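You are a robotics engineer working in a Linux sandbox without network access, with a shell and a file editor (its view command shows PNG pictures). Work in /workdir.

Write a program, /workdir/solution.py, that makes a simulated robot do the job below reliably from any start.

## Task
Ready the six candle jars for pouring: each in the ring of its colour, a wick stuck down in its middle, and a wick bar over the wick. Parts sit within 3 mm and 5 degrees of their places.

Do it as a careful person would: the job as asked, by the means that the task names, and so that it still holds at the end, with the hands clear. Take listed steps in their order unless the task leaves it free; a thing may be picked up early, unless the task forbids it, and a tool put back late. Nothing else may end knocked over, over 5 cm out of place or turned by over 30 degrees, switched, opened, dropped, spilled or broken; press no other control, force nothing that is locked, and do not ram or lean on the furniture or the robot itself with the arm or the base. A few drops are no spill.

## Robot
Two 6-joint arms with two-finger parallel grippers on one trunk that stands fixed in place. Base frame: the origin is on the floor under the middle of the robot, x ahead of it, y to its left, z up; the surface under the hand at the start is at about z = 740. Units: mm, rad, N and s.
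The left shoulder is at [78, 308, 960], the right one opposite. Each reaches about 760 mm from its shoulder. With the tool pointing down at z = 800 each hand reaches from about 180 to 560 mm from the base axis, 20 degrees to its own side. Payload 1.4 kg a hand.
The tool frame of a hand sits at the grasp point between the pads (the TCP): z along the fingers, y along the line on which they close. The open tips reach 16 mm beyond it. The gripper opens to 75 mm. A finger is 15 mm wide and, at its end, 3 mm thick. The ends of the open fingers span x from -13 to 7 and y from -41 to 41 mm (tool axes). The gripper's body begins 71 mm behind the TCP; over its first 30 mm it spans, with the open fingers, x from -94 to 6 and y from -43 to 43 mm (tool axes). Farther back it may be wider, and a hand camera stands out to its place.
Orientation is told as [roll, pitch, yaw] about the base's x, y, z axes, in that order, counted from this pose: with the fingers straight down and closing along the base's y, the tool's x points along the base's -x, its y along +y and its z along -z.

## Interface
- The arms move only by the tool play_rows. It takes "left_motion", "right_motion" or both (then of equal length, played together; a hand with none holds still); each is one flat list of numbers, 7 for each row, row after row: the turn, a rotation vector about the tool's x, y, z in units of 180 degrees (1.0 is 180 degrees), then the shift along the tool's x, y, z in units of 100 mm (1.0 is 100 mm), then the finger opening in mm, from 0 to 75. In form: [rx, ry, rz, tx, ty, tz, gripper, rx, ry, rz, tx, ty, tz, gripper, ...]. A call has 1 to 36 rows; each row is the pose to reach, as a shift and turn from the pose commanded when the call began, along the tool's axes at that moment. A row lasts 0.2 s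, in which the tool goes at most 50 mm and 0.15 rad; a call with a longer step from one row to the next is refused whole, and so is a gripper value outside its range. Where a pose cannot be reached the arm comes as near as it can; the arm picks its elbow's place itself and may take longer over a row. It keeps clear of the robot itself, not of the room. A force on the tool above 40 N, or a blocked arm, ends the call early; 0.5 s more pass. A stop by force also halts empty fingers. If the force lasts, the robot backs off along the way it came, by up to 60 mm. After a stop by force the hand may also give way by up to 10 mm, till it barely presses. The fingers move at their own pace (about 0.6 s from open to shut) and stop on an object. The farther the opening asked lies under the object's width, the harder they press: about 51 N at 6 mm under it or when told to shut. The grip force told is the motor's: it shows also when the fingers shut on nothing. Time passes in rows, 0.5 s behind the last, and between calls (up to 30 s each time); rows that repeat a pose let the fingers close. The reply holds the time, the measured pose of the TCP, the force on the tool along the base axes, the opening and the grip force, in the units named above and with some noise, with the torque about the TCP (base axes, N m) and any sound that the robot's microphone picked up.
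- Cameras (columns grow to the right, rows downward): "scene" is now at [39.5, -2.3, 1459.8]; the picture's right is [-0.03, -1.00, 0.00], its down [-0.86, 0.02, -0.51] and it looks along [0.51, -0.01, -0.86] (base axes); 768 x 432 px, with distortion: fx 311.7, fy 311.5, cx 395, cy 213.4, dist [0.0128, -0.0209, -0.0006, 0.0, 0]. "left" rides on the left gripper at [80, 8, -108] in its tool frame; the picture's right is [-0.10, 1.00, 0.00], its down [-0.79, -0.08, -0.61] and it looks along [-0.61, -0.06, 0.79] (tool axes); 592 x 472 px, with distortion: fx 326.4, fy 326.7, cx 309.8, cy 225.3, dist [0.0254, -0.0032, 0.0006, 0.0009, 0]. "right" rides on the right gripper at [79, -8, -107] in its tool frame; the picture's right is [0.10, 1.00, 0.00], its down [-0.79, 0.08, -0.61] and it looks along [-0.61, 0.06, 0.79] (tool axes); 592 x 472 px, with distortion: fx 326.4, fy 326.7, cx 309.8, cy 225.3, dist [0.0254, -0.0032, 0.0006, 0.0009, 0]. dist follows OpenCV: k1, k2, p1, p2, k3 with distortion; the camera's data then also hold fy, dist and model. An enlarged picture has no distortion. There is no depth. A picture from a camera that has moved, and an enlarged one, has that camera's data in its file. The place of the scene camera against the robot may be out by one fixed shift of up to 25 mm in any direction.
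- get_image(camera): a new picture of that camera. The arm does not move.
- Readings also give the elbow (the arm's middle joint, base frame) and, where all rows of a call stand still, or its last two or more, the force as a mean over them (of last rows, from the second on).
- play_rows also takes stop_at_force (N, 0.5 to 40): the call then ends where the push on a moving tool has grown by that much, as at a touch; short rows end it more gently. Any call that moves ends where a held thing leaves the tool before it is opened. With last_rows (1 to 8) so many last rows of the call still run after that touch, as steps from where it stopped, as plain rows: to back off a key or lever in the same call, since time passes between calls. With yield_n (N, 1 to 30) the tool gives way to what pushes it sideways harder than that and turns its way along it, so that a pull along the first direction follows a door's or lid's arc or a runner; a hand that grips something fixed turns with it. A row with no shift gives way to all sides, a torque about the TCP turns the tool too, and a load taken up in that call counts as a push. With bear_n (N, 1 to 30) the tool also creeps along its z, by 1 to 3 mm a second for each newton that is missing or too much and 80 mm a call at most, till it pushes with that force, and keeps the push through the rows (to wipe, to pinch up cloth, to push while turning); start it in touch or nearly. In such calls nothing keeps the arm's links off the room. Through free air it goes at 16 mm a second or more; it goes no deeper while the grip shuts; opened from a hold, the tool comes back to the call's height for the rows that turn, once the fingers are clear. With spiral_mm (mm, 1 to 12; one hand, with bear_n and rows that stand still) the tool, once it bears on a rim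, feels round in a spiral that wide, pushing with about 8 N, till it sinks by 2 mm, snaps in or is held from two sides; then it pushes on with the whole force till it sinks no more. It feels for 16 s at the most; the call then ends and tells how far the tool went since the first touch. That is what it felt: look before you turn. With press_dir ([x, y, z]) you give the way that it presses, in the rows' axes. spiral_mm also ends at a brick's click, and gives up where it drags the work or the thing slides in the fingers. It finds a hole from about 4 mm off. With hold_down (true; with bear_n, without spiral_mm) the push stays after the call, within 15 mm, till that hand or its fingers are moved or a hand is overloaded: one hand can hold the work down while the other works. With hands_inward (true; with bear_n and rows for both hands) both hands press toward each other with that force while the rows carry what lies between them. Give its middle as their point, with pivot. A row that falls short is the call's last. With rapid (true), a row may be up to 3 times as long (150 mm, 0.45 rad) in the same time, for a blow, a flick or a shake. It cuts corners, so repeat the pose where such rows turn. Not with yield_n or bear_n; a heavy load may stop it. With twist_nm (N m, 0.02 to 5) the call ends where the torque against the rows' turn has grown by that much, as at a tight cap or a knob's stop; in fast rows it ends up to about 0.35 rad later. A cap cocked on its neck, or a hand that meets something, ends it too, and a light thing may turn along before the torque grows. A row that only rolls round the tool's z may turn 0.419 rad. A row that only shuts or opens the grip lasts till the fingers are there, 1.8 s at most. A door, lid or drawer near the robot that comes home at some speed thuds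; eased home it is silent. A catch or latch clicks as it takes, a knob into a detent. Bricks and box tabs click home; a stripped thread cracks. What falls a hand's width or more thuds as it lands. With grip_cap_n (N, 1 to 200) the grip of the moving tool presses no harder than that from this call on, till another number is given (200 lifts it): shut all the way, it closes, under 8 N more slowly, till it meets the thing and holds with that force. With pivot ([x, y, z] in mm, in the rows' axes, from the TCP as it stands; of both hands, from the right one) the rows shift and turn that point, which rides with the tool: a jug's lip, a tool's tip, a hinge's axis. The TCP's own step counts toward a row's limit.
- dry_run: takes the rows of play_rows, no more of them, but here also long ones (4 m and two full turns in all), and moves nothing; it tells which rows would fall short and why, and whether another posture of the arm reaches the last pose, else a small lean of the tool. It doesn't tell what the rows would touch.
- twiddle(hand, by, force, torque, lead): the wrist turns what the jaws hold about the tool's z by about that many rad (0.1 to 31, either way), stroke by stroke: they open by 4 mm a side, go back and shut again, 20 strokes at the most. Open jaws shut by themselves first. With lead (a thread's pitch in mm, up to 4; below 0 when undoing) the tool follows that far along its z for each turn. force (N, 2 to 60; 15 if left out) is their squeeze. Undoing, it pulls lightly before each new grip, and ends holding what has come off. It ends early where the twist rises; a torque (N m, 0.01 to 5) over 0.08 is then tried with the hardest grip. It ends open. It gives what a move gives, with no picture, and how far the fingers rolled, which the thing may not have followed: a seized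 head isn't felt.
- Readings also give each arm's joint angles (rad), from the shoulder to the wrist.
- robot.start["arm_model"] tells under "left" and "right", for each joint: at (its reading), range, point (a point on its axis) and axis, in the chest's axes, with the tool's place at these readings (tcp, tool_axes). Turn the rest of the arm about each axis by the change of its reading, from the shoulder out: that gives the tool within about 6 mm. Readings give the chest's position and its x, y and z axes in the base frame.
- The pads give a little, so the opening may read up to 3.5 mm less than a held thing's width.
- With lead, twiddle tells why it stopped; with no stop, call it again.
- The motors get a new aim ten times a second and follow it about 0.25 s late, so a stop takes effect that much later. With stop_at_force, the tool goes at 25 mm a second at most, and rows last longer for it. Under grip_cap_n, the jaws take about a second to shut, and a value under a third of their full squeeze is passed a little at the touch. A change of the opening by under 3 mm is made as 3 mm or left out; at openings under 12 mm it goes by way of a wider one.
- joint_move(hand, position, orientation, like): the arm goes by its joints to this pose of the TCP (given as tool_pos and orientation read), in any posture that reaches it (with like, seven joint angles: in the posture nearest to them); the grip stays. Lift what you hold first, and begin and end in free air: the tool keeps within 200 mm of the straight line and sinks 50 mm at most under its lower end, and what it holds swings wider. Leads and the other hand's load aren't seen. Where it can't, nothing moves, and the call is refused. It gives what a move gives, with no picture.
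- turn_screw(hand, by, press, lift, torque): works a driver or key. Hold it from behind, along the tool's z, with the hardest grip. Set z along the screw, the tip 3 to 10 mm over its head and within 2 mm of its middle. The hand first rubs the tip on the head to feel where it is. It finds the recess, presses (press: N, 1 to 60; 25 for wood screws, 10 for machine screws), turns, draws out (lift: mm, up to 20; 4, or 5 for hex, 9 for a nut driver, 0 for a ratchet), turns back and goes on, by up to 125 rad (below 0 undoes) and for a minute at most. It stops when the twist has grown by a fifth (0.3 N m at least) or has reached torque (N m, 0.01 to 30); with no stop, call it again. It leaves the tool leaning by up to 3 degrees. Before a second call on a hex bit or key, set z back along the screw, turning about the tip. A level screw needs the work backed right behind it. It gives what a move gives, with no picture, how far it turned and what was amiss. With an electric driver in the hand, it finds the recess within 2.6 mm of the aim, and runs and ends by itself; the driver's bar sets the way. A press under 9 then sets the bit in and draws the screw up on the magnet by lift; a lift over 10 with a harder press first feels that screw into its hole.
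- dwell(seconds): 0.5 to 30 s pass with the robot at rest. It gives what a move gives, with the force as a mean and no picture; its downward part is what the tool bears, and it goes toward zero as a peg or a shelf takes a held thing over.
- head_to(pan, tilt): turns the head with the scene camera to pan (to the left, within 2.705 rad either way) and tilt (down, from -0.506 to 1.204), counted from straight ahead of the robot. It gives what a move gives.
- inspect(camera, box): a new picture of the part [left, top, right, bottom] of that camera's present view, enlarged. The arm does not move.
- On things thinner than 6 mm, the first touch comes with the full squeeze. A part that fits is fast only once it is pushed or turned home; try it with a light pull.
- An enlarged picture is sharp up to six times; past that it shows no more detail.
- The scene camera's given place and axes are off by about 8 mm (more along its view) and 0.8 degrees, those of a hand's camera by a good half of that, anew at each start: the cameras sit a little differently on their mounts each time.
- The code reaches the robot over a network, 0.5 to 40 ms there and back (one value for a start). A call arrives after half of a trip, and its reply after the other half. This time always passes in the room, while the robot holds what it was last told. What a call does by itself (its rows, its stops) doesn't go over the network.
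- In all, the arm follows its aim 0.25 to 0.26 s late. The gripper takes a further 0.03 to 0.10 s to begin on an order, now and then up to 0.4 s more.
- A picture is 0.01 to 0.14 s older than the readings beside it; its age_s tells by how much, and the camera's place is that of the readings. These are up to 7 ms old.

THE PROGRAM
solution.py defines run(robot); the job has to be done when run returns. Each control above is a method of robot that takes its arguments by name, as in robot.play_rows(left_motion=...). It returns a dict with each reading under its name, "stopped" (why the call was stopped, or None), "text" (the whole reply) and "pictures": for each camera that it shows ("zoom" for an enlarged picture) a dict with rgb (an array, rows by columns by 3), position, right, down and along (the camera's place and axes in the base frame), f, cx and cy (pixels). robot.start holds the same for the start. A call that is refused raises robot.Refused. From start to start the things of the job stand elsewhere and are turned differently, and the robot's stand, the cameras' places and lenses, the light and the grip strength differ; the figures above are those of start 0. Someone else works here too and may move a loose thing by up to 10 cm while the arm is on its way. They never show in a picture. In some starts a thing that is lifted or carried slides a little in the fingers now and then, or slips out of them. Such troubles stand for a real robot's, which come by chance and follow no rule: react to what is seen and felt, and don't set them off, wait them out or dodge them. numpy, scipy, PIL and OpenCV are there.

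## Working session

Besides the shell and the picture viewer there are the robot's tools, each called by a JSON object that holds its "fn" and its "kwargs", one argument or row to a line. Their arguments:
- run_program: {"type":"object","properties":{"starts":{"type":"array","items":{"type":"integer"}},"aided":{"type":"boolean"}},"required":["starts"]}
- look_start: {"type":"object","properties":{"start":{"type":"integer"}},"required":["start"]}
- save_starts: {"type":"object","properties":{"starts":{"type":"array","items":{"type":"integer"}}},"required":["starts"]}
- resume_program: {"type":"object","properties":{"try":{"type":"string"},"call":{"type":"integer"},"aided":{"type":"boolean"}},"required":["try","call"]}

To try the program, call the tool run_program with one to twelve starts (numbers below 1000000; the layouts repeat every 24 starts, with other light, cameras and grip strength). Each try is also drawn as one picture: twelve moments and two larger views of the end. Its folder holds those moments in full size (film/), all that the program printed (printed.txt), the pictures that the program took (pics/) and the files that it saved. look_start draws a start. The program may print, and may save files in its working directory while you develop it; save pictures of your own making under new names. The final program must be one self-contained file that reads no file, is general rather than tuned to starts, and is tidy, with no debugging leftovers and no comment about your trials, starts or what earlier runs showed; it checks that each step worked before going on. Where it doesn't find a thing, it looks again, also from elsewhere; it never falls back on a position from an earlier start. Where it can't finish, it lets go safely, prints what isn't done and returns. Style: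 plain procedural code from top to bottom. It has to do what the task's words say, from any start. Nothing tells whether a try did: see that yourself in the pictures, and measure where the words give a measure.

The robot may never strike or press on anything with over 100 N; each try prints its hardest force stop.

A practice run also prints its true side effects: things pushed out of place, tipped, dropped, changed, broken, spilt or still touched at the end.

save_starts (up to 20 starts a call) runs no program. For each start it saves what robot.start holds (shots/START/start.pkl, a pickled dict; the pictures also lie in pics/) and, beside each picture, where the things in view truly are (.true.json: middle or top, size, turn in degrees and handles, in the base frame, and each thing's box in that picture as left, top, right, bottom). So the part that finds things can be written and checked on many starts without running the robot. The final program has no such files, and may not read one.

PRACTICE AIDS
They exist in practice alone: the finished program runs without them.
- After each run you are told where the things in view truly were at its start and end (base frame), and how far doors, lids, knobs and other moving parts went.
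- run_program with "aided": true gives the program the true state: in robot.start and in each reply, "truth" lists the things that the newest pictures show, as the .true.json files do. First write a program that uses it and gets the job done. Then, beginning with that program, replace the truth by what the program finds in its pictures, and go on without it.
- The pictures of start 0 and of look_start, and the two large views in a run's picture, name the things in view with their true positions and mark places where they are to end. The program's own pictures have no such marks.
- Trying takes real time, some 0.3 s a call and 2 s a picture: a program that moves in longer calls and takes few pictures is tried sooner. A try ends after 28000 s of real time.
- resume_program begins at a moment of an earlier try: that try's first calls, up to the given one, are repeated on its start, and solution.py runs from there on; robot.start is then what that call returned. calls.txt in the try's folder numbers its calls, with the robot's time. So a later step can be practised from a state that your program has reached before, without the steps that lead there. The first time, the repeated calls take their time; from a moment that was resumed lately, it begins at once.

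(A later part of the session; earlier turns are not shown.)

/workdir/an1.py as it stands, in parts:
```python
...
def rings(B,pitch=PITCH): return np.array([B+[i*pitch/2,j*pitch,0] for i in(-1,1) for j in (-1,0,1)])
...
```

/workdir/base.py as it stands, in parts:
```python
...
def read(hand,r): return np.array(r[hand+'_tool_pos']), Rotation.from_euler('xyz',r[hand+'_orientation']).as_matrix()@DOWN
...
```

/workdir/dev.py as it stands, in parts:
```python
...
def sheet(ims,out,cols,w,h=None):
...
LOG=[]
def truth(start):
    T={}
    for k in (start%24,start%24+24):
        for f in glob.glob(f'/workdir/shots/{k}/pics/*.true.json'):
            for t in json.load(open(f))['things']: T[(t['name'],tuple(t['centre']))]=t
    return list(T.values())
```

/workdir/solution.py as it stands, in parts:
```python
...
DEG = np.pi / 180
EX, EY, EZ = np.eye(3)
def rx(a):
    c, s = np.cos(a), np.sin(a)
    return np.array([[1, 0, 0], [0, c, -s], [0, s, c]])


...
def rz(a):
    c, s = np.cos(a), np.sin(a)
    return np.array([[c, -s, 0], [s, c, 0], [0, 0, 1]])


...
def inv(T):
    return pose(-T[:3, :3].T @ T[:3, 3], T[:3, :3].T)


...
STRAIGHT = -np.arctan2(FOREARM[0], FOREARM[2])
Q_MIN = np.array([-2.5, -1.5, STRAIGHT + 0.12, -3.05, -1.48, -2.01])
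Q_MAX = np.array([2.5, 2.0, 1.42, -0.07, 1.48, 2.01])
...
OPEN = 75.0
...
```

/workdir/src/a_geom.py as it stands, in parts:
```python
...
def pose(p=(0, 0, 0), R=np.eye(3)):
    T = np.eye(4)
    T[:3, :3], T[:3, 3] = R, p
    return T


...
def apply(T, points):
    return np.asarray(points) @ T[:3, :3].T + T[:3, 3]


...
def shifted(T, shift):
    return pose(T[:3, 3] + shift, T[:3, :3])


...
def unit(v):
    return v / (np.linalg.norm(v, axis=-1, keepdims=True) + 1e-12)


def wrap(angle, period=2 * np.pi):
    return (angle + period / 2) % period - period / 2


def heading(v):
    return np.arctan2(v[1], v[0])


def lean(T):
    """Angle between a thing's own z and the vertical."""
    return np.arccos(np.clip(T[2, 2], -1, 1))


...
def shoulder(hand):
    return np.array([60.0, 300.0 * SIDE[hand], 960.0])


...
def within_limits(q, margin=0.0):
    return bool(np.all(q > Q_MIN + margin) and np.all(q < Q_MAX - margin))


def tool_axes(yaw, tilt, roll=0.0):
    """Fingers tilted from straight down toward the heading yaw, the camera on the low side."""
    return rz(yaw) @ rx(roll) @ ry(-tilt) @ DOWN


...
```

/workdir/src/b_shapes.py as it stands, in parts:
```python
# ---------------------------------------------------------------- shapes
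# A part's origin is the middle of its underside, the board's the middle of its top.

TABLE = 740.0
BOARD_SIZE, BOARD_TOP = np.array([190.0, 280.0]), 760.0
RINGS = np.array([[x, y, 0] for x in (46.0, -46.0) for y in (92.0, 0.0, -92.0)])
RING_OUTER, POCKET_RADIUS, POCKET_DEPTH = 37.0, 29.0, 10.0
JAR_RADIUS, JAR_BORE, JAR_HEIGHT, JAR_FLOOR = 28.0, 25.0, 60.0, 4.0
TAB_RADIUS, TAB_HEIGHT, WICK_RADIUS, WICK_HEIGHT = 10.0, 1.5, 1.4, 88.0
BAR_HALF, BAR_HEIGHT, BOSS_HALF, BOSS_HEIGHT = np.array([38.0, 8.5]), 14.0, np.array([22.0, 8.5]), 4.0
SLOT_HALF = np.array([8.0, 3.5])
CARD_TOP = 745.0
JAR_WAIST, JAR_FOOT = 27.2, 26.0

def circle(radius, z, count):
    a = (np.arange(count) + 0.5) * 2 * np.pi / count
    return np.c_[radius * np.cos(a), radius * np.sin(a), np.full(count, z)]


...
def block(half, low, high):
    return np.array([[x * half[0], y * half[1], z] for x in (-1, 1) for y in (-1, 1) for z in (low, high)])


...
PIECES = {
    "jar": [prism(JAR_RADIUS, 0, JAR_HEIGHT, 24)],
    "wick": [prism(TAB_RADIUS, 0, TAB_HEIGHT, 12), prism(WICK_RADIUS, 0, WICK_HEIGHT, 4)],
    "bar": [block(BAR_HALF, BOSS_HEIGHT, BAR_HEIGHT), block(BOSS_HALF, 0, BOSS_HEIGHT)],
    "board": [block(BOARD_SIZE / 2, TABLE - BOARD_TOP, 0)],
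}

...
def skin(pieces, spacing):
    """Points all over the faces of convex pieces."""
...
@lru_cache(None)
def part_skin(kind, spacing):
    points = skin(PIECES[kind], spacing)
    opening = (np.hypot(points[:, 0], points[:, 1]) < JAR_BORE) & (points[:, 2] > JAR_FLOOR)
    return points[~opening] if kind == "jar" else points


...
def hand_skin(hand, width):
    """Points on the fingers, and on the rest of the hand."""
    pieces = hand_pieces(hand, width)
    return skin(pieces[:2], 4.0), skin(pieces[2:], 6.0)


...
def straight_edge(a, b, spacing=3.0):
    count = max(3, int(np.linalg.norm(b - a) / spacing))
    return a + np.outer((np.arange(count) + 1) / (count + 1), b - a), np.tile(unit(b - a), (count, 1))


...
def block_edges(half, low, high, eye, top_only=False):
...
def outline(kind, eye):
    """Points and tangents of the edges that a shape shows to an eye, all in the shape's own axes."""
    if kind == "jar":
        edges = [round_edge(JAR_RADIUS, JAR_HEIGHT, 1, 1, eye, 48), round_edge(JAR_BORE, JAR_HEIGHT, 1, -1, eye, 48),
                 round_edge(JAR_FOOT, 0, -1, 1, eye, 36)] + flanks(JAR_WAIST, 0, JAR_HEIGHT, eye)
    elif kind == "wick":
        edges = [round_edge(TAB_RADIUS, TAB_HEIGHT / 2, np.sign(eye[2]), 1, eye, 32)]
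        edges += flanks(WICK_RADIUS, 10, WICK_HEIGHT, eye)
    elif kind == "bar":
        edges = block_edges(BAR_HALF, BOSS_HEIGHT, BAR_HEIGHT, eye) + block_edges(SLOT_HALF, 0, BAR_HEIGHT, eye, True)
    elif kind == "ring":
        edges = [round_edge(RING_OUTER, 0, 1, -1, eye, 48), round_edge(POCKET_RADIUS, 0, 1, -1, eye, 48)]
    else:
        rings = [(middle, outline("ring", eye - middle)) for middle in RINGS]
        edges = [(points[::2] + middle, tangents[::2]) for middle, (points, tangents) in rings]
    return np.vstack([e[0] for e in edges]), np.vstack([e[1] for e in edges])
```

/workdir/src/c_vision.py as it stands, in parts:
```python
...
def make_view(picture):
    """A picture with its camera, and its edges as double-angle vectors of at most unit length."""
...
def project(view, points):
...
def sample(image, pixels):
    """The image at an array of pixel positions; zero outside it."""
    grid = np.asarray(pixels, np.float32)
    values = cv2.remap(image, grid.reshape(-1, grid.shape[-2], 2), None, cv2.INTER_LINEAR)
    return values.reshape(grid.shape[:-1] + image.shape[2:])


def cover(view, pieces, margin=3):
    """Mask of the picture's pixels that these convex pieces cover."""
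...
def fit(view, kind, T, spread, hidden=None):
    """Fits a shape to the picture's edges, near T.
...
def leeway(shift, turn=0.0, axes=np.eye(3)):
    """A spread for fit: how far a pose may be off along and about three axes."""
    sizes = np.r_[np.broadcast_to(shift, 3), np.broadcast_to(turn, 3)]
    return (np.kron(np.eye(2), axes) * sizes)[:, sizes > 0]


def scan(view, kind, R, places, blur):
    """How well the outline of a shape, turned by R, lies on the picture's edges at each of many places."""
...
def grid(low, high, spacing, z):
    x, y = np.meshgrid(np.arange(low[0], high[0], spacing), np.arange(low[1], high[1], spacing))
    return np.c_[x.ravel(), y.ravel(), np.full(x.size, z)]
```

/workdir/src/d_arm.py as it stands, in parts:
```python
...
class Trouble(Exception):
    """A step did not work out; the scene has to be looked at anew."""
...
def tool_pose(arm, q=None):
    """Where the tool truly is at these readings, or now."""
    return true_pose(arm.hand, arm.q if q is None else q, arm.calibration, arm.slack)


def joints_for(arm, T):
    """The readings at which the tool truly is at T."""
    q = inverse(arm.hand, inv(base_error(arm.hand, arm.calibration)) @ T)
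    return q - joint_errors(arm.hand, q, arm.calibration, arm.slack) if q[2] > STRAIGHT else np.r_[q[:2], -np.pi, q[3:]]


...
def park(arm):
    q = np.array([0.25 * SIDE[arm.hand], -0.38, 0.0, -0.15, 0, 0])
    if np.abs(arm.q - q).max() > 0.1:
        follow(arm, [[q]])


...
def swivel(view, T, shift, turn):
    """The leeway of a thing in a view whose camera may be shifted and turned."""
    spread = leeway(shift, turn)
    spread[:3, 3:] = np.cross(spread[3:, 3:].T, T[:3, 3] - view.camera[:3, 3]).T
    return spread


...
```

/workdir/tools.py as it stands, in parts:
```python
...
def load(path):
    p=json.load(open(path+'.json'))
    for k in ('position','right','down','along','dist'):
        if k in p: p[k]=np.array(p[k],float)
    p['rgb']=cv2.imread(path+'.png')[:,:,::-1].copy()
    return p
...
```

```bash
cd /workdir && python3 - <<'E'
import re
p='src/b_shapes.py'; s=open(p).read()
s=s.replace("# A part's origin is the middle of its underside, the board's the middle of its top.","# A part's origin is the middle of its underside, the board's and the card's the middle of its top.")
s=s.replace("BOARD_SIZE, BOARD_TOP = np.array([190.0, 280.0]), 760.0\n","BOARD_HALF, BOARD_TOP = np.array([95.0, 140.0]), 760.0\nCARD_HALF, CARD_TOP = np.array([95.0, 55.0]), 745.0\n")
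s=s.replace("CARD_TOP = 745.0\nJAR_WAIST","JAR_WAIST")
s=s.replace('''    "board": [block(BOARD_SIZE / 2, TABLE - BOARD_TOP, 0)],\n''','')
s=s.replace('''def part_skin(kind, spacing):
    points = skin(PIECES[kind], spacing)
    opening = (np.hypot(points[:, 0], points[:, 1]) < JAR_BORE) & (points[:, 2] > JAR_FLOOR)
    return points[~opening] if kind == "jar" else points
''','''def part_skin(kind):
    return skin(PIECES[kind], 5.0)
''')
s=s.replace('''    elif kind == "ring":
''','''    elif kind == "card":
        edges = block_edges(CARD_HALF, TABLE - CARD_TOP, 0, eye, True)
    elif kind == "ring":
''')
s+='''
# Obstacles are upright columns. Their footprint is what lies within thickness of the line that runs
# round a rectangle at the distance radius: a box, a disc or a ring.

def column(T, top, half=(0, 0), thickness=0.0, radius=0.0):
    return [T[0, 3], T[1, 3], heading(T[:3, 0]), half[0], half[1], thickness, radius, top]


def plan_distances(columns, points):
    """Seen from above, how far each point (across) is from each column (down)."""
    x, y, yaw, half_x, half_y, thickness, radius, _ = np.array(columns).T[..., None]
    dx, dy, c, s = points[:, 0] - x, points[:, 1] - y, np.cos(yaw), np.sin(yaw)
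    u, v = np.maximum(np.abs(c * dx + s * dy) - half_x, 0), np.maximum(np.abs(c * dy - s * dx) - half_y, 0)
    return np.maximum(np.abs(np.sqrt(u * u + v * v) - radius) - thickness, 0)


def clearance(columns, points, enough=20.0):
    """The least distance of these points from the columns, up to enough."""
    columns, centre = np.array(columns), points.mean(0)
    spread = np.linalg.norm(points[:, :2] - centre[:2], axis=1).max()
    near = (plan_distances(columns, centre[None])[:, 0] < spread + enough) & (columns[:, -1] > points[:, 2].min() - enough)
    if not near.any():
        return enough
    columns = columns[near]
    points = points[points[:, 2] < columns[:, -1].max() + enough]
    above = np.maximum(points[:, 2] - columns[:, -1:], 0)
    return min(enough, np.sqrt(np.min(plan_distances(columns, points) ** 2 + above ** 2)))


def columns_of(kind, T):
    """A part as obstacles."""
    z = T[2, 3]
    if kind == "jar" and lean(T) < 5 * DEG:
        return [column(T, z + JAR_HEIGHT, thickness=(JAR_RADIUS - JAR_BORE) / 2, radius=(JAR_RADIUS + JAR_BORE) / 2)]
    if kind == "wick" and lean(T) < 5 * DEG:
        return [column(T, z + TAB_HEIGHT, thickness=TAB_RADIUS), column(T, z + WICK_HEIGHT, thickness=WICK_RADIUS)]
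    corners = apply(T, np.vstack(PIECES[kind]))
    centre, size, turn = cv2.minAreaRect(corners[:, :2].astype(np.float32))
    return [column(pose([*centre, 0], rz(turn * DEG)), corners[:, 2].max(), np.array(size) / 2)]

'''
open(p,'w').write(s)
E
cat > src/e_scene.py <<'E'
# ---------------------------------------------------------------- finding things on the table

KINDS = ("jar", "wick", "bar")
HEIGHT = {"jar": JAR_HEIGHT, "wick": WICK_HEIGHT, "bar": BAR_HEIGHT}
SEAT_HEIGHT = {"jar": -POCKET_DEPTH, "wick": JAR_FLOOR - POCKET_DEPTH, "bar": JAR_HEIGHT - POCKET_DEPTH - BOSS_HEIGHT}
LEAST_SUPPORT = {"jar": 0.5, "wick": 0.6, "bar": 0.6}
LEAST_APART = {"jar": 50.0, "wick": 15.0, "bar": 15.0}
TALL = 1100.0


def seat(scene, kind, ring):
    """The pose in which a part is to end; a bar lies along the board's long side."""
    return scene.board @ pose(RINGS[ring] + SEAT_HEIGHT[kind] * EZ, rz(np.pi / 2))


def middle(thing):
    return apply(thing.pose, [0, 0, HEIGHT[thing.kind] / 2])


def floors(scene):
    """What parts can rest on, besides the table."""
    return [column(scene.board, BOARD_TOP, BOARD_HALF)] + [column(T, CARD_TOP, CARD_HALF) for T in scene.cards]


def grounded(scene, places):
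    """These places, set down on what lies under them."""
    tops = np.where(plan_distances(floors(scene), places) == 0, np.array(floors(scene))[:, -1:], TABLE)
    return np.c_[places[:, :2], tops.max(0)]


def scene_view(scene, picture):
    view = make_view(picture)
    view.camera = view.given @ scene.camera_error
    LOG.append(("scene", picture, view.camera))  # DEV
    return view


def zoom_on(scene, points):
    """An enlarged view from the scene camera that takes in these points."""
    full = np.array(scene.overview.masked.shape[::-1])
    pixels = project(scene.overview, points)
    size = full * np.clip(np.max(np.ptp(pixels, axis=0) / full), 1 / 6, 0.9)
    low = np.clip((pixels.min(0) + pixels.max(0) - size) / 2, 0, full - size - 1)
    box = [int(v) for v in (*low, *(low + size))]
    return scene_view(scene, scene.robot.inspect(camera="scene", box=box)["pictures"]["zoom"])


def tint(scene, colours):
    """Colours without their brightness and the camera's cast: red against green, and yellow against blue."""
    r, g, b = np.moveaxis(np.log(colours + 4) - np.log(scene.grey), -1, 0)
    return np.stack([(r - g) / 1.4, (r + g - 2 * b) / 2.4], -1)


def colours_at(view, points):
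    return sample(view.rgb, project(view, points))


def tint_at(scene, view, points):
    return np.median(tint(scene, colours_at(view, points)), axis=0)


def find_board(scene):
    """Finds the board, which fixes the world, and the scene camera's true place against it."""
    for pan in (0.0, 0.25, -0.25):
        scene.robot.head_to(pan=pan, tilt=0.98)
        scene.camera_error = pose()
        view = scene.overview = scene_view(scene, scene.robot.get_image(camera="scene")["pictures"]["scene"])
        places, turns = grid((350, -400), (700, 400), 4.0, BOARD_TOP), [rz(yaw * DEG) for yaw in (-6, 0, 6)]
        rough = best_matches(view, "board", places, turns, 1)[0]
        rough = fit(view, "board", rough, leeway((4, 4, 10), (0, 0, 4 * DEG))).pose
        scene.board = shifted(rough, (BOARD_TOP - rough[2, 3]) * EZ)
        close = zoom_on(scene, apply(rough, block(BOARD_HALF + 10, 0, 0)))
        seen = fit(close, "board", rough, swivel(close, rough, 5.0, 0.7 * DEG))
        if seen.support > 0.7:
            scene.camera_error = inv(close.given) @ scene.board @ inv(seen.pose) @ close.given
            view.camera, close.camera = view.given @ scene.camera_error, close.given @ scene.camera_error
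            table = apply(scene.board, grid((-280, -400), (200, 400), 10.0, TABLE - BOARD_TOP))
            scene.grey = np.median(colours_at(view, table), axis=0)
            band = circle((RING_OUTER + POCKET_RADIUS) / 2, 0, 24)
            scene.ring_tints = np.array([tint_at(scene, close, apply(scene.board, band + ring)) for ring in RINGS])
            return
    raise Trouble("the board was not found")


def find_poster(scene):
    """The poster, as an obstacle: the foot of the large light patch behind the board."""
    low = scene.board[:2, 3] + [BOARD_HALF[0] + 20, -450]
    places = grid(low, low + [280, 900], 2.0, TABLE)
    light = colours_at(scene.overview, places.reshape(-1, len(np.unique(places[:, 0])), 3)).min(2)
    mask = cv2.morphologyEx(np.uint8(light > np.percentile(light, [25, 95]).mean()), cv2.MORPH_CLOSE, np.ones((3, 3)))
    cv2.drawContours(mask, cv2.findContours(mask, cv2.RETR_EXTERNAL, cv2.CHAIN_APPROX_SIMPLE)[0], -1, 1, -1)
    mask = cv2.morphologyEx(mask, cv2.MORPH_OPEN, cv2.getStructuringElement(cv2.MORPH_ELLIPSE, (15, 15)))
    patches = cv2.findContours(mask, cv2.RETR_EXTERNAL, cv2.CHAIN_APPROX_SIMPLE)[0]
    if not patches:
        return []
    corners = low + 2.0 * cv2.convexHull(max(patches, key=cv2.contourArea))[:, 0]
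    turn = max((rz(yaw * DEG) for yaw in range(-25, 26)), key=lambda R: (corners @ R[:2, 0]).min() - corners.mean(0) @ R[:2, 0])
    corners = corners @ turn[:2, :2]
    foot = corners[corners[:, 0] < corners[:, 0].min() + 15]
    centre = turn @ [foot[:, 0].min() + 100, (foot[:, 1].min() + foot[:, 1].max()) / 2, 0]
    return [column(pose(centre, turn), TALL, (100, np.ptp(foot[:, 1]) / 2 + 10))]


def find_card(scene, views):
    """The card on which the wicks stand."""
    places = grid((200, -650), (700, 650), 5.0, CARD_TOP)
    shade = tint(scene, colours_at(scene.overview, places))
    places = places[(shade[:, 1] - shade[:, 0] > 0.06) & (plan_distances(floors(scene)[:1], places)[0] > 50)]
    guesses = scene.cards + best_matches(scene.overview, "card", places, [rz(a * DEG) for a in range(0, 180, 4)], 2)
    fits = [fit(view, "card", T, leeway((3, 3, 0), (0, 0, 2 * DEG))) for view in views for T in guesses]
    best = max(fits, key=lambda seen: seen.support * seen.count, default=None)
    return [best.pose] if best and best.support * best.count > 100 else []


def best_matches(view, kind, places, turns, count):
    """The poses, apart from each other, at which a view looks most like this shape."""
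    if len(places) == 0:
        return []
    scores = np.array([scan(view, kind, R, places, 1.2) for R in turns])
    best, found = scores.max(0), []
    for _ in range(count):
        k = best.argmax()
        found.append(pose(places[k], turns[scores[:, k].argmax()]))
        best[np.linalg.norm(places - places[k], axis=1) < 20] = -1
    return found


def candidates(scene, view, kind):
    """Where upright things of this kind may stand."""
    places = grounded(scene, grid((150, -760), (820, 760), 3.0, 0.0))
    mark = {"jar": [JAR_BORE, 0, JAR_HEIGHT], "wick": [0, 0, 10], "bar": [0, 0, BAR_HEIGHT]}[kind]
    busy = cv2.GaussianBlur(np.hypot(view.edges[..., 0], view.edges[..., 1]), (0, 0), 3)
    busy *= 1 - covering(view, scene.things)
    places = places[np.concatenate([sample(busy, project(view, part + mark)) for part in np.array_split(places, 8)]) > 0.22]
    if scene.poster:
        places = places[plan_distances(scene.poster, places)[0] > 0]
    return best_matches(view, kind, places, [rz(yaw * DEG) for yaw in range(0, 180, 10 if kind == "bar" else 180)], 10)


def covering(view, things):
    return cover(view, [apply(thing.pose, piece) for thing in things for piece in PIECES[thing.kind]], 2)


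def in_front(view, things, T):
    """Mask of those things that are nearer to the camera than T, seen from above."""
    def distance(place):
        return np.linalg.norm((place - view.camera)[:2, 3])
    return covering(view, [thing for thing in things if distance(thing.pose) < distance(T) - 15])


def stands_out(view, T, hidden):
    """Whether a wick at T shows as a line that differs alike from what is on either side of it."""
    points, tangents = straight_edge(10 * EZ, WICK_HEIGHT * EZ)
    points = apply(T, points)
    across = 2.4 * WICK_RADIUS * unit(np.cross(T[:3, 2], T[:3, 3] - view.camera[:3, 3]))
    left, centre, right = (colours_at(view, points + side * across) for side in (-1, 0, 1))
    shown = sample(hidden, project(view, points)) == 0
    return shown.any() and np.mean(((centre - left) * (centre - right)).sum(1)[shown] > view.noise ** 2) > 0.5


def recognise(scene, view, kind, T, spread, hidden):
    """The thing of this kind that the view shows near T, or None."""
    seen = fit(view, kind, T, spread, hidden)
    thing = SimpleNamespace(kind=kind, pose=seen.pose, ring=None, rings=range(len(RINGS)),
                            merit=seen.support ** 2 * np.sqrt(seen.count))
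    thing.support = seen.support  # DEV
    if seen.count < 20 or seen.support < LEAST_SUPPORT[kind]:
        return None
    if kind == "jar":
        shade = tint_at(scene, view, apply(seen.pose, circle((JAR_RADIUS + JAR_BORE) / 2, JAR_HEIGHT, 32)))
        hues = unit(scene.ring_tints)
        thing.rings = np.flatnonzero(hues @ hues[np.argmax(hues @ shade)] > 0.9)
        return thing if np.linalg.norm(shade) > 0.06 else None
    if kind == "bar":
        shade = tint_at(scene, view, apply(seen.pose, [[x, 0, BAR_HEIGHT] for x in (-30, -20, 20, 30)]))
        return thing if shade[1] - shade[0] > 0.04 and shade[0] > -0.1 else None
    return thing if stands_out(view, seen.pose, hidden | view.masked) else None


def jar_wall(view, T):
    """Mask of what a jar hides of its inside."""
    mouth = cover(view, [apply(T, circle(JAR_BORE - 2, JAR_HEIGHT, 24))], 0)
    return cover(view, [apply(T, PIECES["jar"][0])], 0) & (1 - mouth)


def on_seats(scene, view):
    """The parts that are at, or close to, their places on the board."""
    things = []
    for ring in np.argsort(RINGS[:, 0]):
        hidden = in_front(view, things, seat(scene, "jar", ring))
        bar = recognise(scene, view, "bar", seat(scene, "bar", ring), leeway((2, 2, 1), np.array([2, 2, 8]) * DEG), hidden)
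        hidden |= covering(view, [bar] if bar else [])
        jar = recognise(scene, view, "jar", seat(scene, "jar", ring), leeway((2, 2, 1), np.array([2, 2, 0]) * DEG), hidden)
        if jar:
            hidden |= jar_wall(view, jar.pose)
            wick = recognise(scene, view, "wick", seat(scene, "wick", ring), leeway((2, 2, 0), np.array([1, 1, 0]) * DEG), hidden)
            for thing in filter(None, (jar, wick, bar)):
                thing.ring = ring
                things.append(thing)
    return things


def of_kind(scene, kind):
    return [thing for thing in scene.things if thing.kind == kind]


def add_best(scene, kind, found):
    """Adds the most convincing of these finds, each only once, up to six of the kind."""
    for thing in sorted(filter(None, found), key=lambda thing: -thing.merit):
        same = of_kind(scene, kind)
        if len(same) < len(RINGS) and all(np.linalg.norm(middle(thing) - middle(other)) > LEAST_APART[kind] for other in same):
            scene.things.append(thing)


def in_view(view, kind, T):
    pixels = project(view, apply(T, np.vstack(PIECES[kind])))
    return bool(np.all(pixels > 3) and np.all(pixels < np.array(view.masked.shape[::-1]) - 3))


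def add_loose(scene, views, earlier):
    """Adds the upright things that these views show: first where they last were, then anywhere."""
    for kind in KINDS:
        spread = leeway((2.5, 2.5, 0), (0, 0, 4 * DEG * (kind == "bar")))
        known = [thing.pose for thing in earlier if thing.kind == kind and thing.ring is None]
        for afresh in (False, True):
            if len(of_kind(scene, kind)) < len(RINGS):
                add_best(scene, kind, [recognise(scene, view, kind, T, spread, in_front(view, scene.things, T))
                                       for view in views for T in (candidates(scene, view, kind) if afresh else known)
                                       if in_view(view, kind, T)])


def survey(scene):
    """Looks the whole table over with the arms out of the way."""
    for arm in scene.arms:
        park(arm)
    earlier, scene.things = scene.things, on_seats(scene, zoom_on(scene, apply(scene.board, block(BOARD_HALF, 0, 70))))
    halves = [block((275, 290), TABLE, TABLE + 50) + [500, scene.board[1, 3] + y, 0] for y in (250, -230)]
    views = [zoom_on(scene, half) for half in halves]
    scene.cards = find_card(scene, views)
    add_loose(scene, views, earlier)


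E
cat > t10.py <<'E'
from dev import *
ims=[]
def outline_cols(im,cols,c,view):
    for col in cols:
        x,y,yaw,hx,hy,th,r,top=col; P=apply(pose([x,y,0],rz(yaw)),np.array([[-hx,-hy,740],[hx,-hy,740],[hx,hy,740],[-hx,hy,740]]))
        cv2.polylines(im,[project(view,P).round().astype(np.int32)],True,c,1)
for run in ('011_start0','012_start1','012_start2','012_start13'):
    L=pickle.load(open(f'runs/{run}/log.pkl','rb')); full=[x[1] for x in L if x[0]=='scene'][0]; Z=[x[1] for x in L if x[0]=='zoom']
    robot=SimpleNamespace(head_to=lambda **k:0,get_image=lambda **k:{'pictures':{'scene':full}},inspect=lambda **k:{'pictures':{'zoom':Z[0]}})
    sc=SimpleNamespace(robot=robot,things=[],cards=[]); t=time.time(); find_board(sc); sc.poster=find_poster(sc); print(run,sc.board[:3,3],np.array(sc.poster),time.time()-t)
    views=[scene_view(sc,z) for z in Z[1:]]; t=time.time()
    sc.cards=find_card(sc,views); print('card',time.time()-t)
    sc.things=on_seats(sc,scene_view(sc,Z[0])); print(len(sc.things),time.time()-t); add_loose(sc,views,[]); print(time.time()-t)
    tr=truth(int(run.split('start')[1])); C=np.array([x['centre'] for x in tr])
    for k in KINDS: print(k,[(np.round(middle(th)-C[np.linalg.norm(C-middle(th),axis=1).argmin()]).astype(int)[:2].tolist(),round(float(th.support),2),*([th.rings.tolist()] if k=='jar' else [])) for th in sc.things if th.kind==k])
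    im=sc.overview.rgb[:,:,::-1].astype(np.uint8).copy(); outline_cols(im,floors(sc),(0,255,0),sc.overview); outline_cols(im,sc.poster,(0,0,255),sc.overview)
    for th in sc.things: cv2.circle(im,tuple(project(sc.overview,middle(th)).round().astype(int).tolist()),2,(255,0,255),-1)
    ims.append(im)
sheet(ims,'v/a.png',2,768,432)
E
python3 t10.py
```

```text
011_start0 [ 525.64 -114.4   760.  ] [[ 844.56  -98.85    0.02  100.    224.09    0.      0.   1100.  ]] 1.7995595932006836
card 6.932931900024414
0 8.56698751449585
33.18499970436096
jar [([2, -6], 0.91, [2, 4]), ([5, -7], 0.89, [2, 4]), ([-3, -8], 0.87, [1, 3]), ([1, -2], 0.87, [0, 5]), ([-2, -4], 0.86, [0, 5]), ([0, -5], 0.85, [1, 3])]
wick [([10, -7], 0.94), ([11, -8], 0.93), ([10, -7], 0.92), ([11, -7], 0.89), ([10, -7], 0.87), ([-7, -65], 0.79)]
bar [([10, -4], 0.91), ([11, -4], 0.89), ([9, -2], 0.87), ([54, 49], 0.85), ([13, -2], 0.83), ([9, -4], 0.8)]
012_start1 [513.98 -10.92 760.  ] [[ 833.83  -36.75    0.03  100.    223.15    0.      0.   1100.  ]] 2.5144379138946533
card 5.083303213119507
0 6.3411805629730225
23.099504947662354
jar [([-2, -2], 0.88, [1, 3]), ([-3, 2], 0.87, [2, 4]), ([-4, -2], 0.86, [0, 5]), ([-3, -1], 0.85, [2, 4]), ([-1, -1], 0.83, [0, 5]), ([-2, 1], 0.82, [1, 3])]
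wick [([-8, 0], 0.94), ([-9, 0], 0.92), ([-8, 0], 0.88), ([-10, 0], 0.88), ([-8, 0], 0.87), ([-8, -1], 0.82)]
bar [([-6, -3], 0.92), ([-9, -3], 0.98), ([-10, -1], 0.9), ([17, -115], 0.84), ([-9, -1], 0.8), ([-9, -2], 0.78)]
012_start2 [513.84  98.84 760.  ] [[ 836.75   36.49   -0.07  100.    170.24    0.      0.   1100.  ]] 1.2363238334655762
card 2.8032989501953125
0 4.000542163848877
18.00397038459778
jar [([-8, 10], 0.91, [1, 3]), ([-8, 10], 0.83, [0, 5]), ([-7, 9], 0.81, [1, 3]), ([-7, 8], 0.81, [2, 4]), ([-7, 8], 0.79, [0, 5])]
wick [([-4, 7], 0.95), ([-4, 7], 0.94), ([20, -47], 0.92), ([-4, 7], 0.92), ([-4, 7], 0.9), ([-4, 8], 0.79)]
bar [([-5, 9], 0.94), ([89, -30], 0.91), ([-4, 9], 0.9), ([-4, 9], 0.88), ([-4, 9], 0.85), ([-5, 9], 0.85)]
012_start13 [530.15 119.85 760.  ] [[ 839.52  123.04    0.03  100.    222.18    0.      0.   1100.  ]] 1.2726120948791504
card 2.4852259159088135
0 3.69950008392334
22.898950815200806
jar [([12, 30], 0.88, [2, 4]), ([11, 31], 0.87, [1, 3]), ([13, 31], 0.84, [0, 5]), ([10, 30], 0.83, [1, 3]), ([11, 31], 0.82, [2, 4])]
wick [([9, 30], 0.94), ([9, 30], 0.9), ([10, 30], 0.86), ([10, 30], 0.85), ([8, 31], 0.83), ([9, 30], 0.82)]
bar [([9, 30], 0.9), ([8, 29], 0.89), ([9, 30], 0.87), ([-13, -125], 0.86), ([8, 30], 0.82), ([-2, -26], 0.82)]
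```

View /workdir/v/a.png

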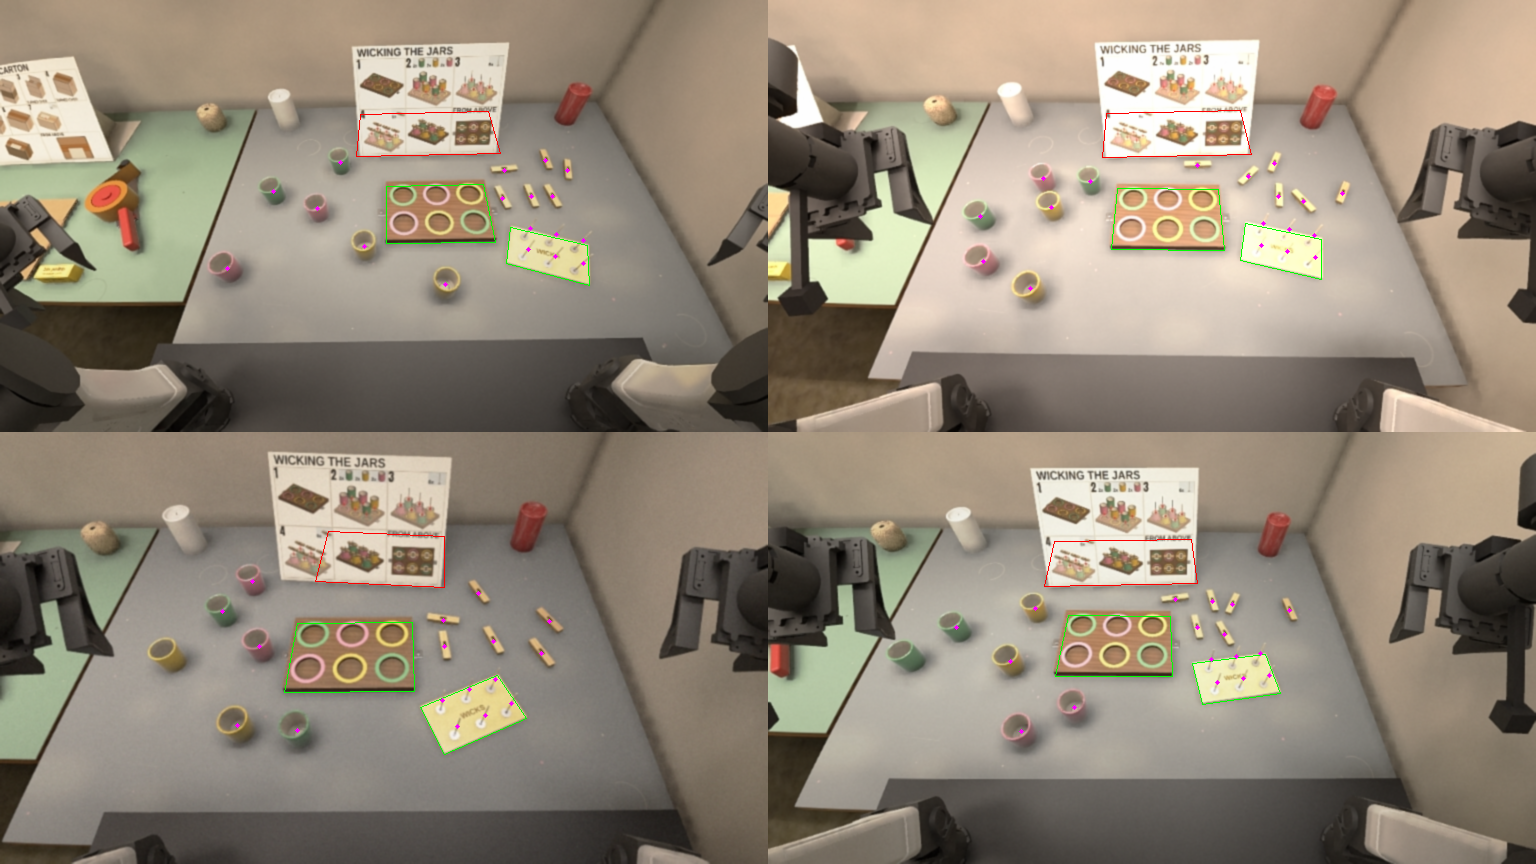

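```bash
cd /workdir && python3 - <<'E'
p='src/e_scene.py'; s=open(p).read()
a=s.index("    corners = low + 2.0 * cv2.convexHull"); b=s.index("def best_matches")
s=s[:a]+'''    corners = low + 2.0 * cv2.convexHull(max(patches, key=cv2.contourArea))[:, 0] - scene.overview.camera[:2, 3]
    sides = np.roll(corners, 1, axis=0) - corners
    front = sides[np.argmax(np.abs(sides[:, 1]) * (corners[:, 0] < corners[:, 0].min() + 60))]
    axes = pose(scene.overview.camera[:3, 3], rz(wrap(heading(front) - np.pi / 2, np.pi)))
    x, y = (corners @ axes[:2, :2]).T
    y *= x.min() / x
    return [column(axes @ pose([x.min() + 100, (y.min() + y.max()) / 2, 0]), TALL, (100, np.ptp(y) / 2 + 10))]


def find_card(scene, views):
    """The card on which the wicks stand: where it last was, else anywhere."""
    guesses = scene.cards
    for afresh in (False, True):
        if afresh:
            places = grid((200, -650), (700, 650), 5.0, CARD_TOP)
            shade = tint(scene, colours_at(scene.overview, places))
            places = places[(shade[:, 1] - shade[:, 0] > 0.06) & (plan_distances(floors(scene)[:1], places)[0] > 50)]
            guesses = best_matches(scene.overview, "card", places, [rz(yaw * DEG) for yaw in range(0, 180, 4)], 2)
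        for seen in (fit(view, "card", T, leeway((3, 3, 0), (0, 0, 2 * DEG))) for T in guesses for view in views):
            if seen.support * seen.count > 110:
                return [seen.pose]
    return []


'''+s[b:]
open(p,'w').write(s)
E
cat > src/f_plan.py <<'E'
# ---------------------------------------------------------------- planning
# A hold tells how a hand has a part: how far the fingers are tilted, and for a bar how far off its
# middle they are. A stance is a pose of the tool for picking up or setting down with such a hold.

TILTS = np.array([5, 15, 25, 33, 40, 46, 51]) * DEG
GRIP_HEIGHT = {"jar": 42.0, "wick": 70.0, "bar": 19.5}
THICKNESS = {"jar": 2 * JAR_WAIST, "wick": 2 * WICK_RADIUS, "bar": 2 * BAR_HALF[1]}
PICK_OPENING = {"jar": OPEN, "wick": 28.0, "bar": 38.0}
RELEASE_OPENING = {"jar": 68.0, "wick": 16.0, "bar": 27.0}
PICK_LIFT = {"jar": 48.0, "wick": 42.0, "bar": 42.0}
PLACE_LIFT = {"jar": 45.0, "wick": 64.0, "bar": 44.0}
SAFE_GAP = 14.0


def room(scene):
    """The fixed obstacles. Beyond the things of the job there may be walls, so that counts as blocked."""
    y = [thing.pose[1, 3] for thing in scene.things]
    left, right = max(y + [330]) + 120, min(y + [-330]) - 120
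    far = max([thing.pose[0, 3] for thing in scene.things] + [760]) + 65
    walls = [column(pose([500, side, 0]), TALL, (500, 100)) for side in (left + 100, right - 100)]
    return floors(scene) + scene.poster + walls + [column(pose([far + 100, 0, 0]), TALL, (100, 1000))]


def obstacles(scene, without=None):
    return room(scene) + [c for thing in scene.things if thing is not without for c in columns_of(thing.kind, thing.pose)]


def elbow_bend(q):
    return q[2] - STRAIGHT


def strain(q):
    """How awkward a posture is: a nearly straight arm and a bent wrist make the tool unsteady."""
    return max(0.0, 42 - elbow_bend(q) / DEG) ** 2 / 50 + (q[4] / 0.6) ** 2 + (q[5] / 1.3) ** 2


def stance_cost(arm, tool, lift, widths, columns):
    """The cost of coming straight down to this pose with the fingers at these widths; infinite if that won't do."""
    q, above = joints_for(arm, tool), joints_for(arm, shifted(tool, lift * EZ))
    if not (within_limits(q, 0.1) and within_limits(above, 0.1)):
        return np.inf
    body = apply(tool, hand_skin(arm.hand, widths[0])[1])
    body_gap = min(clearance(columns, body), body[:, 2].min() - TABLE)
    if body_gap < 5:
        return np.inf
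    finger_gap = min(clearance(columns, apply(tool, hand_skin(arm.hand, width)[0]), 10.0) for width in widths)
    if finger_gap < 2.5:
        return np.inf
    return (strain(q) + strain(above)) / 2 + (20 - body_gap) ** 2 / 16 + (10 - finger_gap) ** 2 / 10


def stances(arm, kind, T, placing, columns):
    """For each hold, the best stance in which this arm has a part at T."""
    lift = (PLACE_LIFT if placing else PICK_LIFT)[kind]
    widths = ((RELEASE_OPENING if placing else PICK_OPENING)[kind], THICKNESS[kind])
    outward, best = heading(T[:3, 3] - shoulder(arm.hand)), {}
    if kind == "bar":
        along = outward + wrap(heading(T[:3, 0]) - outward, np.pi)
        rolls = (0, 4, -4, 8, -8, 11, -11) if placing else (0,)
        ways = [(offset, yaw, roll * DEG) for offset in (4, 12, 20) for roll in rolls
                for yaw in (along, along - np.copysign(np.pi, along - outward))]
    else:
        ways = [(0, outward + swing * DEG, 0) for swing in (0, 15, -15, 30, -30, 50, -50, 70, -70, 90, -90)]
    for tilt in TILTS:
        for offset, yaw, roll in ways:
            hold, least = (arm.hand, tilt, offset), (tilt / 0.5) ** 2 + (offset / 12) ** 2 + (roll / 0.06) ** 2
            tool = pose(T[:3, 3], rz(yaw) @ rx(roll)) @ pose([-offset, 0, GRIP_HEIGHT[kind]], tool_axes(0, tilt))
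            if hold not in best or best[hold].cost > least + strain(joints_for(arm, tool)):
                cost = least + stance_cost(arm, tool, lift, widths, columns)
                if cost < (best[hold].cost if hold in best else np.inf):
                    best[hold] = SimpleNamespace(arm=arm, tool=tool, lift=lift, cost=cost, yaw=yaw, roll=roll)
    return best


def all_stances(scene, kind, T, placing, columns):
    return {hold: stance for arm in scene.arms for hold, stance in stances(arm, kind, T, placing, columns).items()}


def pairings(picks, places):
    """The carries that can be made of these stances, the best first."""
    carries = [SimpleNamespace(pick=picks[hold], place=places[hold], cost=picks[hold].cost + places[hold].cost)
               for hold in picks if hold in places]
    return sorted(carries, key=lambda carry: carry.cost)


def raised(q, angle):
    """The posture with the shoulder raised, and the wrist keeping the tool's tilt as far as it can."""
    return np.clip(q + [0, -angle, 0, angle, 0, 0], Q_MIN, Q_MAX - 0.02)


def route(arm, goal, columns, load=np.zeros((0, 3))):
    """A joint path to goal, no higher than it must be to keep the hand and its load clear."""
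    points, options = np.vstack([*hand_skin(arm.hand, arm.grip), load]), []

    def gaps(a, b):
        count = int(np.abs(b - a).max() / 0.02) + 2
        for q in np.linspace(a, b, count):
            placed = apply(tool_pose(arm, q), points)
            yield min(clearance(columns, placed, SAFE_GAP), placed[:, 2].min() - TABLE)

    ends = [next(gaps(q, q)) for q in (arm.q, goal)]
    for height in np.arange(0, 330, 25):
        tops = [raised(q, max(0.0, TABLE + 50 + height - tool_pose(arm, q)[2, 3]) / 400) for q in (arm.q, goal)]
        path = [arm.q, *tops, goal]
        needs = (ends[0] - 2, SAFE_GAP, ends[1] - 2)
        short = 0.0
        for a, b, need in zip(path, path[1:], needs):
            short = max(short, need - min(gaps(a, b)))
        options.append((short, height, path[1:]))
        if short <= 0:
            break
    return min(options, key=lambda option: option[:2])[2]


E
cat > t13.py <<'E'
from dev import *
# offline planning over the true layouts
def fake_scene(st):
    tr=truth(st); things=[]
    S=pickle.load(open(f'shots/{st}/start.pkl','rb')); full=S['pictures']['scene']
    v=make_view(full); places=grid((350,-400),(700,400),4.,760.)
    rough=fit(v,'board',best_matches(v,'board',places,[np.eye(3)],1)[0],leeway((4,4,10),(0,0,.05))).pose
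    kinds={'candle jar':'jar','tabbed wick':'wick','wick bar':'bar'}
    for t in tr:
        k=kinds.get(t['name'])
        if k:
            th=SimpleNamespace(kind=k,pose=pose([*t['centre'][:2],t['foot_top_z'][0]],rz(t['yaw']*DEG)),ring=None,rings=range(6))
            if all(np.linalg.norm(middle(th)-middle(o))>8 for o in things): things.append(th)
    # shift of the scene camera from the jars
    d=[]
    for th in things:
        if th.kind=='jar':
            f=fit(v,'jar',shifted(th.pose,(rough[2,3]-760)*EZ),leeway((14,14,0)))
            if f.support>.6: d.append(f.pose[:3,3]-th.pose[:3,3])
    d=np.median(d,axis=0); board=pose([*(rough[:2,3]-d[:2]),760])
    return things,board
if __name__=='__main__':
    out={st:fake_scene(st) for st in range(24)}
    pickle.dump(out,open('v/layouts.pkl','wb'))
    for st,(th,b) in out.items(): print(st,b[:2,3],[sum(t.kind==k for t in th) for k in KINDS])
E
python3 t13.py; python3 -c "
from dev import *
print([len(x) for x in hand_skin('right',30.)],[len(part_skin(k)) for k in KINDS])"
```

```text
0 [ 529.58 -108.88] [6, 5, 5]
1 [516.83 -12.96] [6, 6, 5]
2 [522.44  91.11] [6, 5, 5]
3 [523.37 -10.  ] [6, 5, 5]
4 [568.58 -59.82] [6, 6, 5]
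5 [523.96  42.21] [6, 6, 5]
6 [571.51 -58.03] [6, 6, 5]
7 [ 519.41 -110.76] [6, 5, 5]
8 [522.35  92.85] [6, 5, 5]
9 [522.62  91.71] [6, 5, 5]
10 [524.93 -57.41] [6, 5, 5]
11 [ 525.53 -109.36] [6, 5, 5]
12 [521.1   89.48] [6, 5, 5]
13 [524.2   85.85] [6, 6, 5]
14 [521.66  -9.03] [6, 5, 5]
15 [520.83 -60.07] [6, 5, 5]
16 [525.05  -5.2 ] [6, 5, 5]
17 [ 520.38 -103.26] [6, 5, 5]
18 [518.41  38.56] [5, 6, 5]
19 [517.79 -13.63] [6, 5, 5]
20 [ 521.23 -110.11] [6, 6, 4]
21 [522.52  -9.18] [6, 5, 5]
22 [524.43 -53.26] [6, 5, 5]
23 [526.3   -6.59] [6, 5, 5]
[1500, 1770] [770, 39, 255]
```

```bash
cd /workdir && python3 -c "
from dev import *
sheet([(cv2.imread(f'shots/{k}/pics/000_scene.png')[:330,150:680],str(k)) for k in (4,6,3,20)],'v/a.png',2,700,440)"
```

```text
(no output)
```

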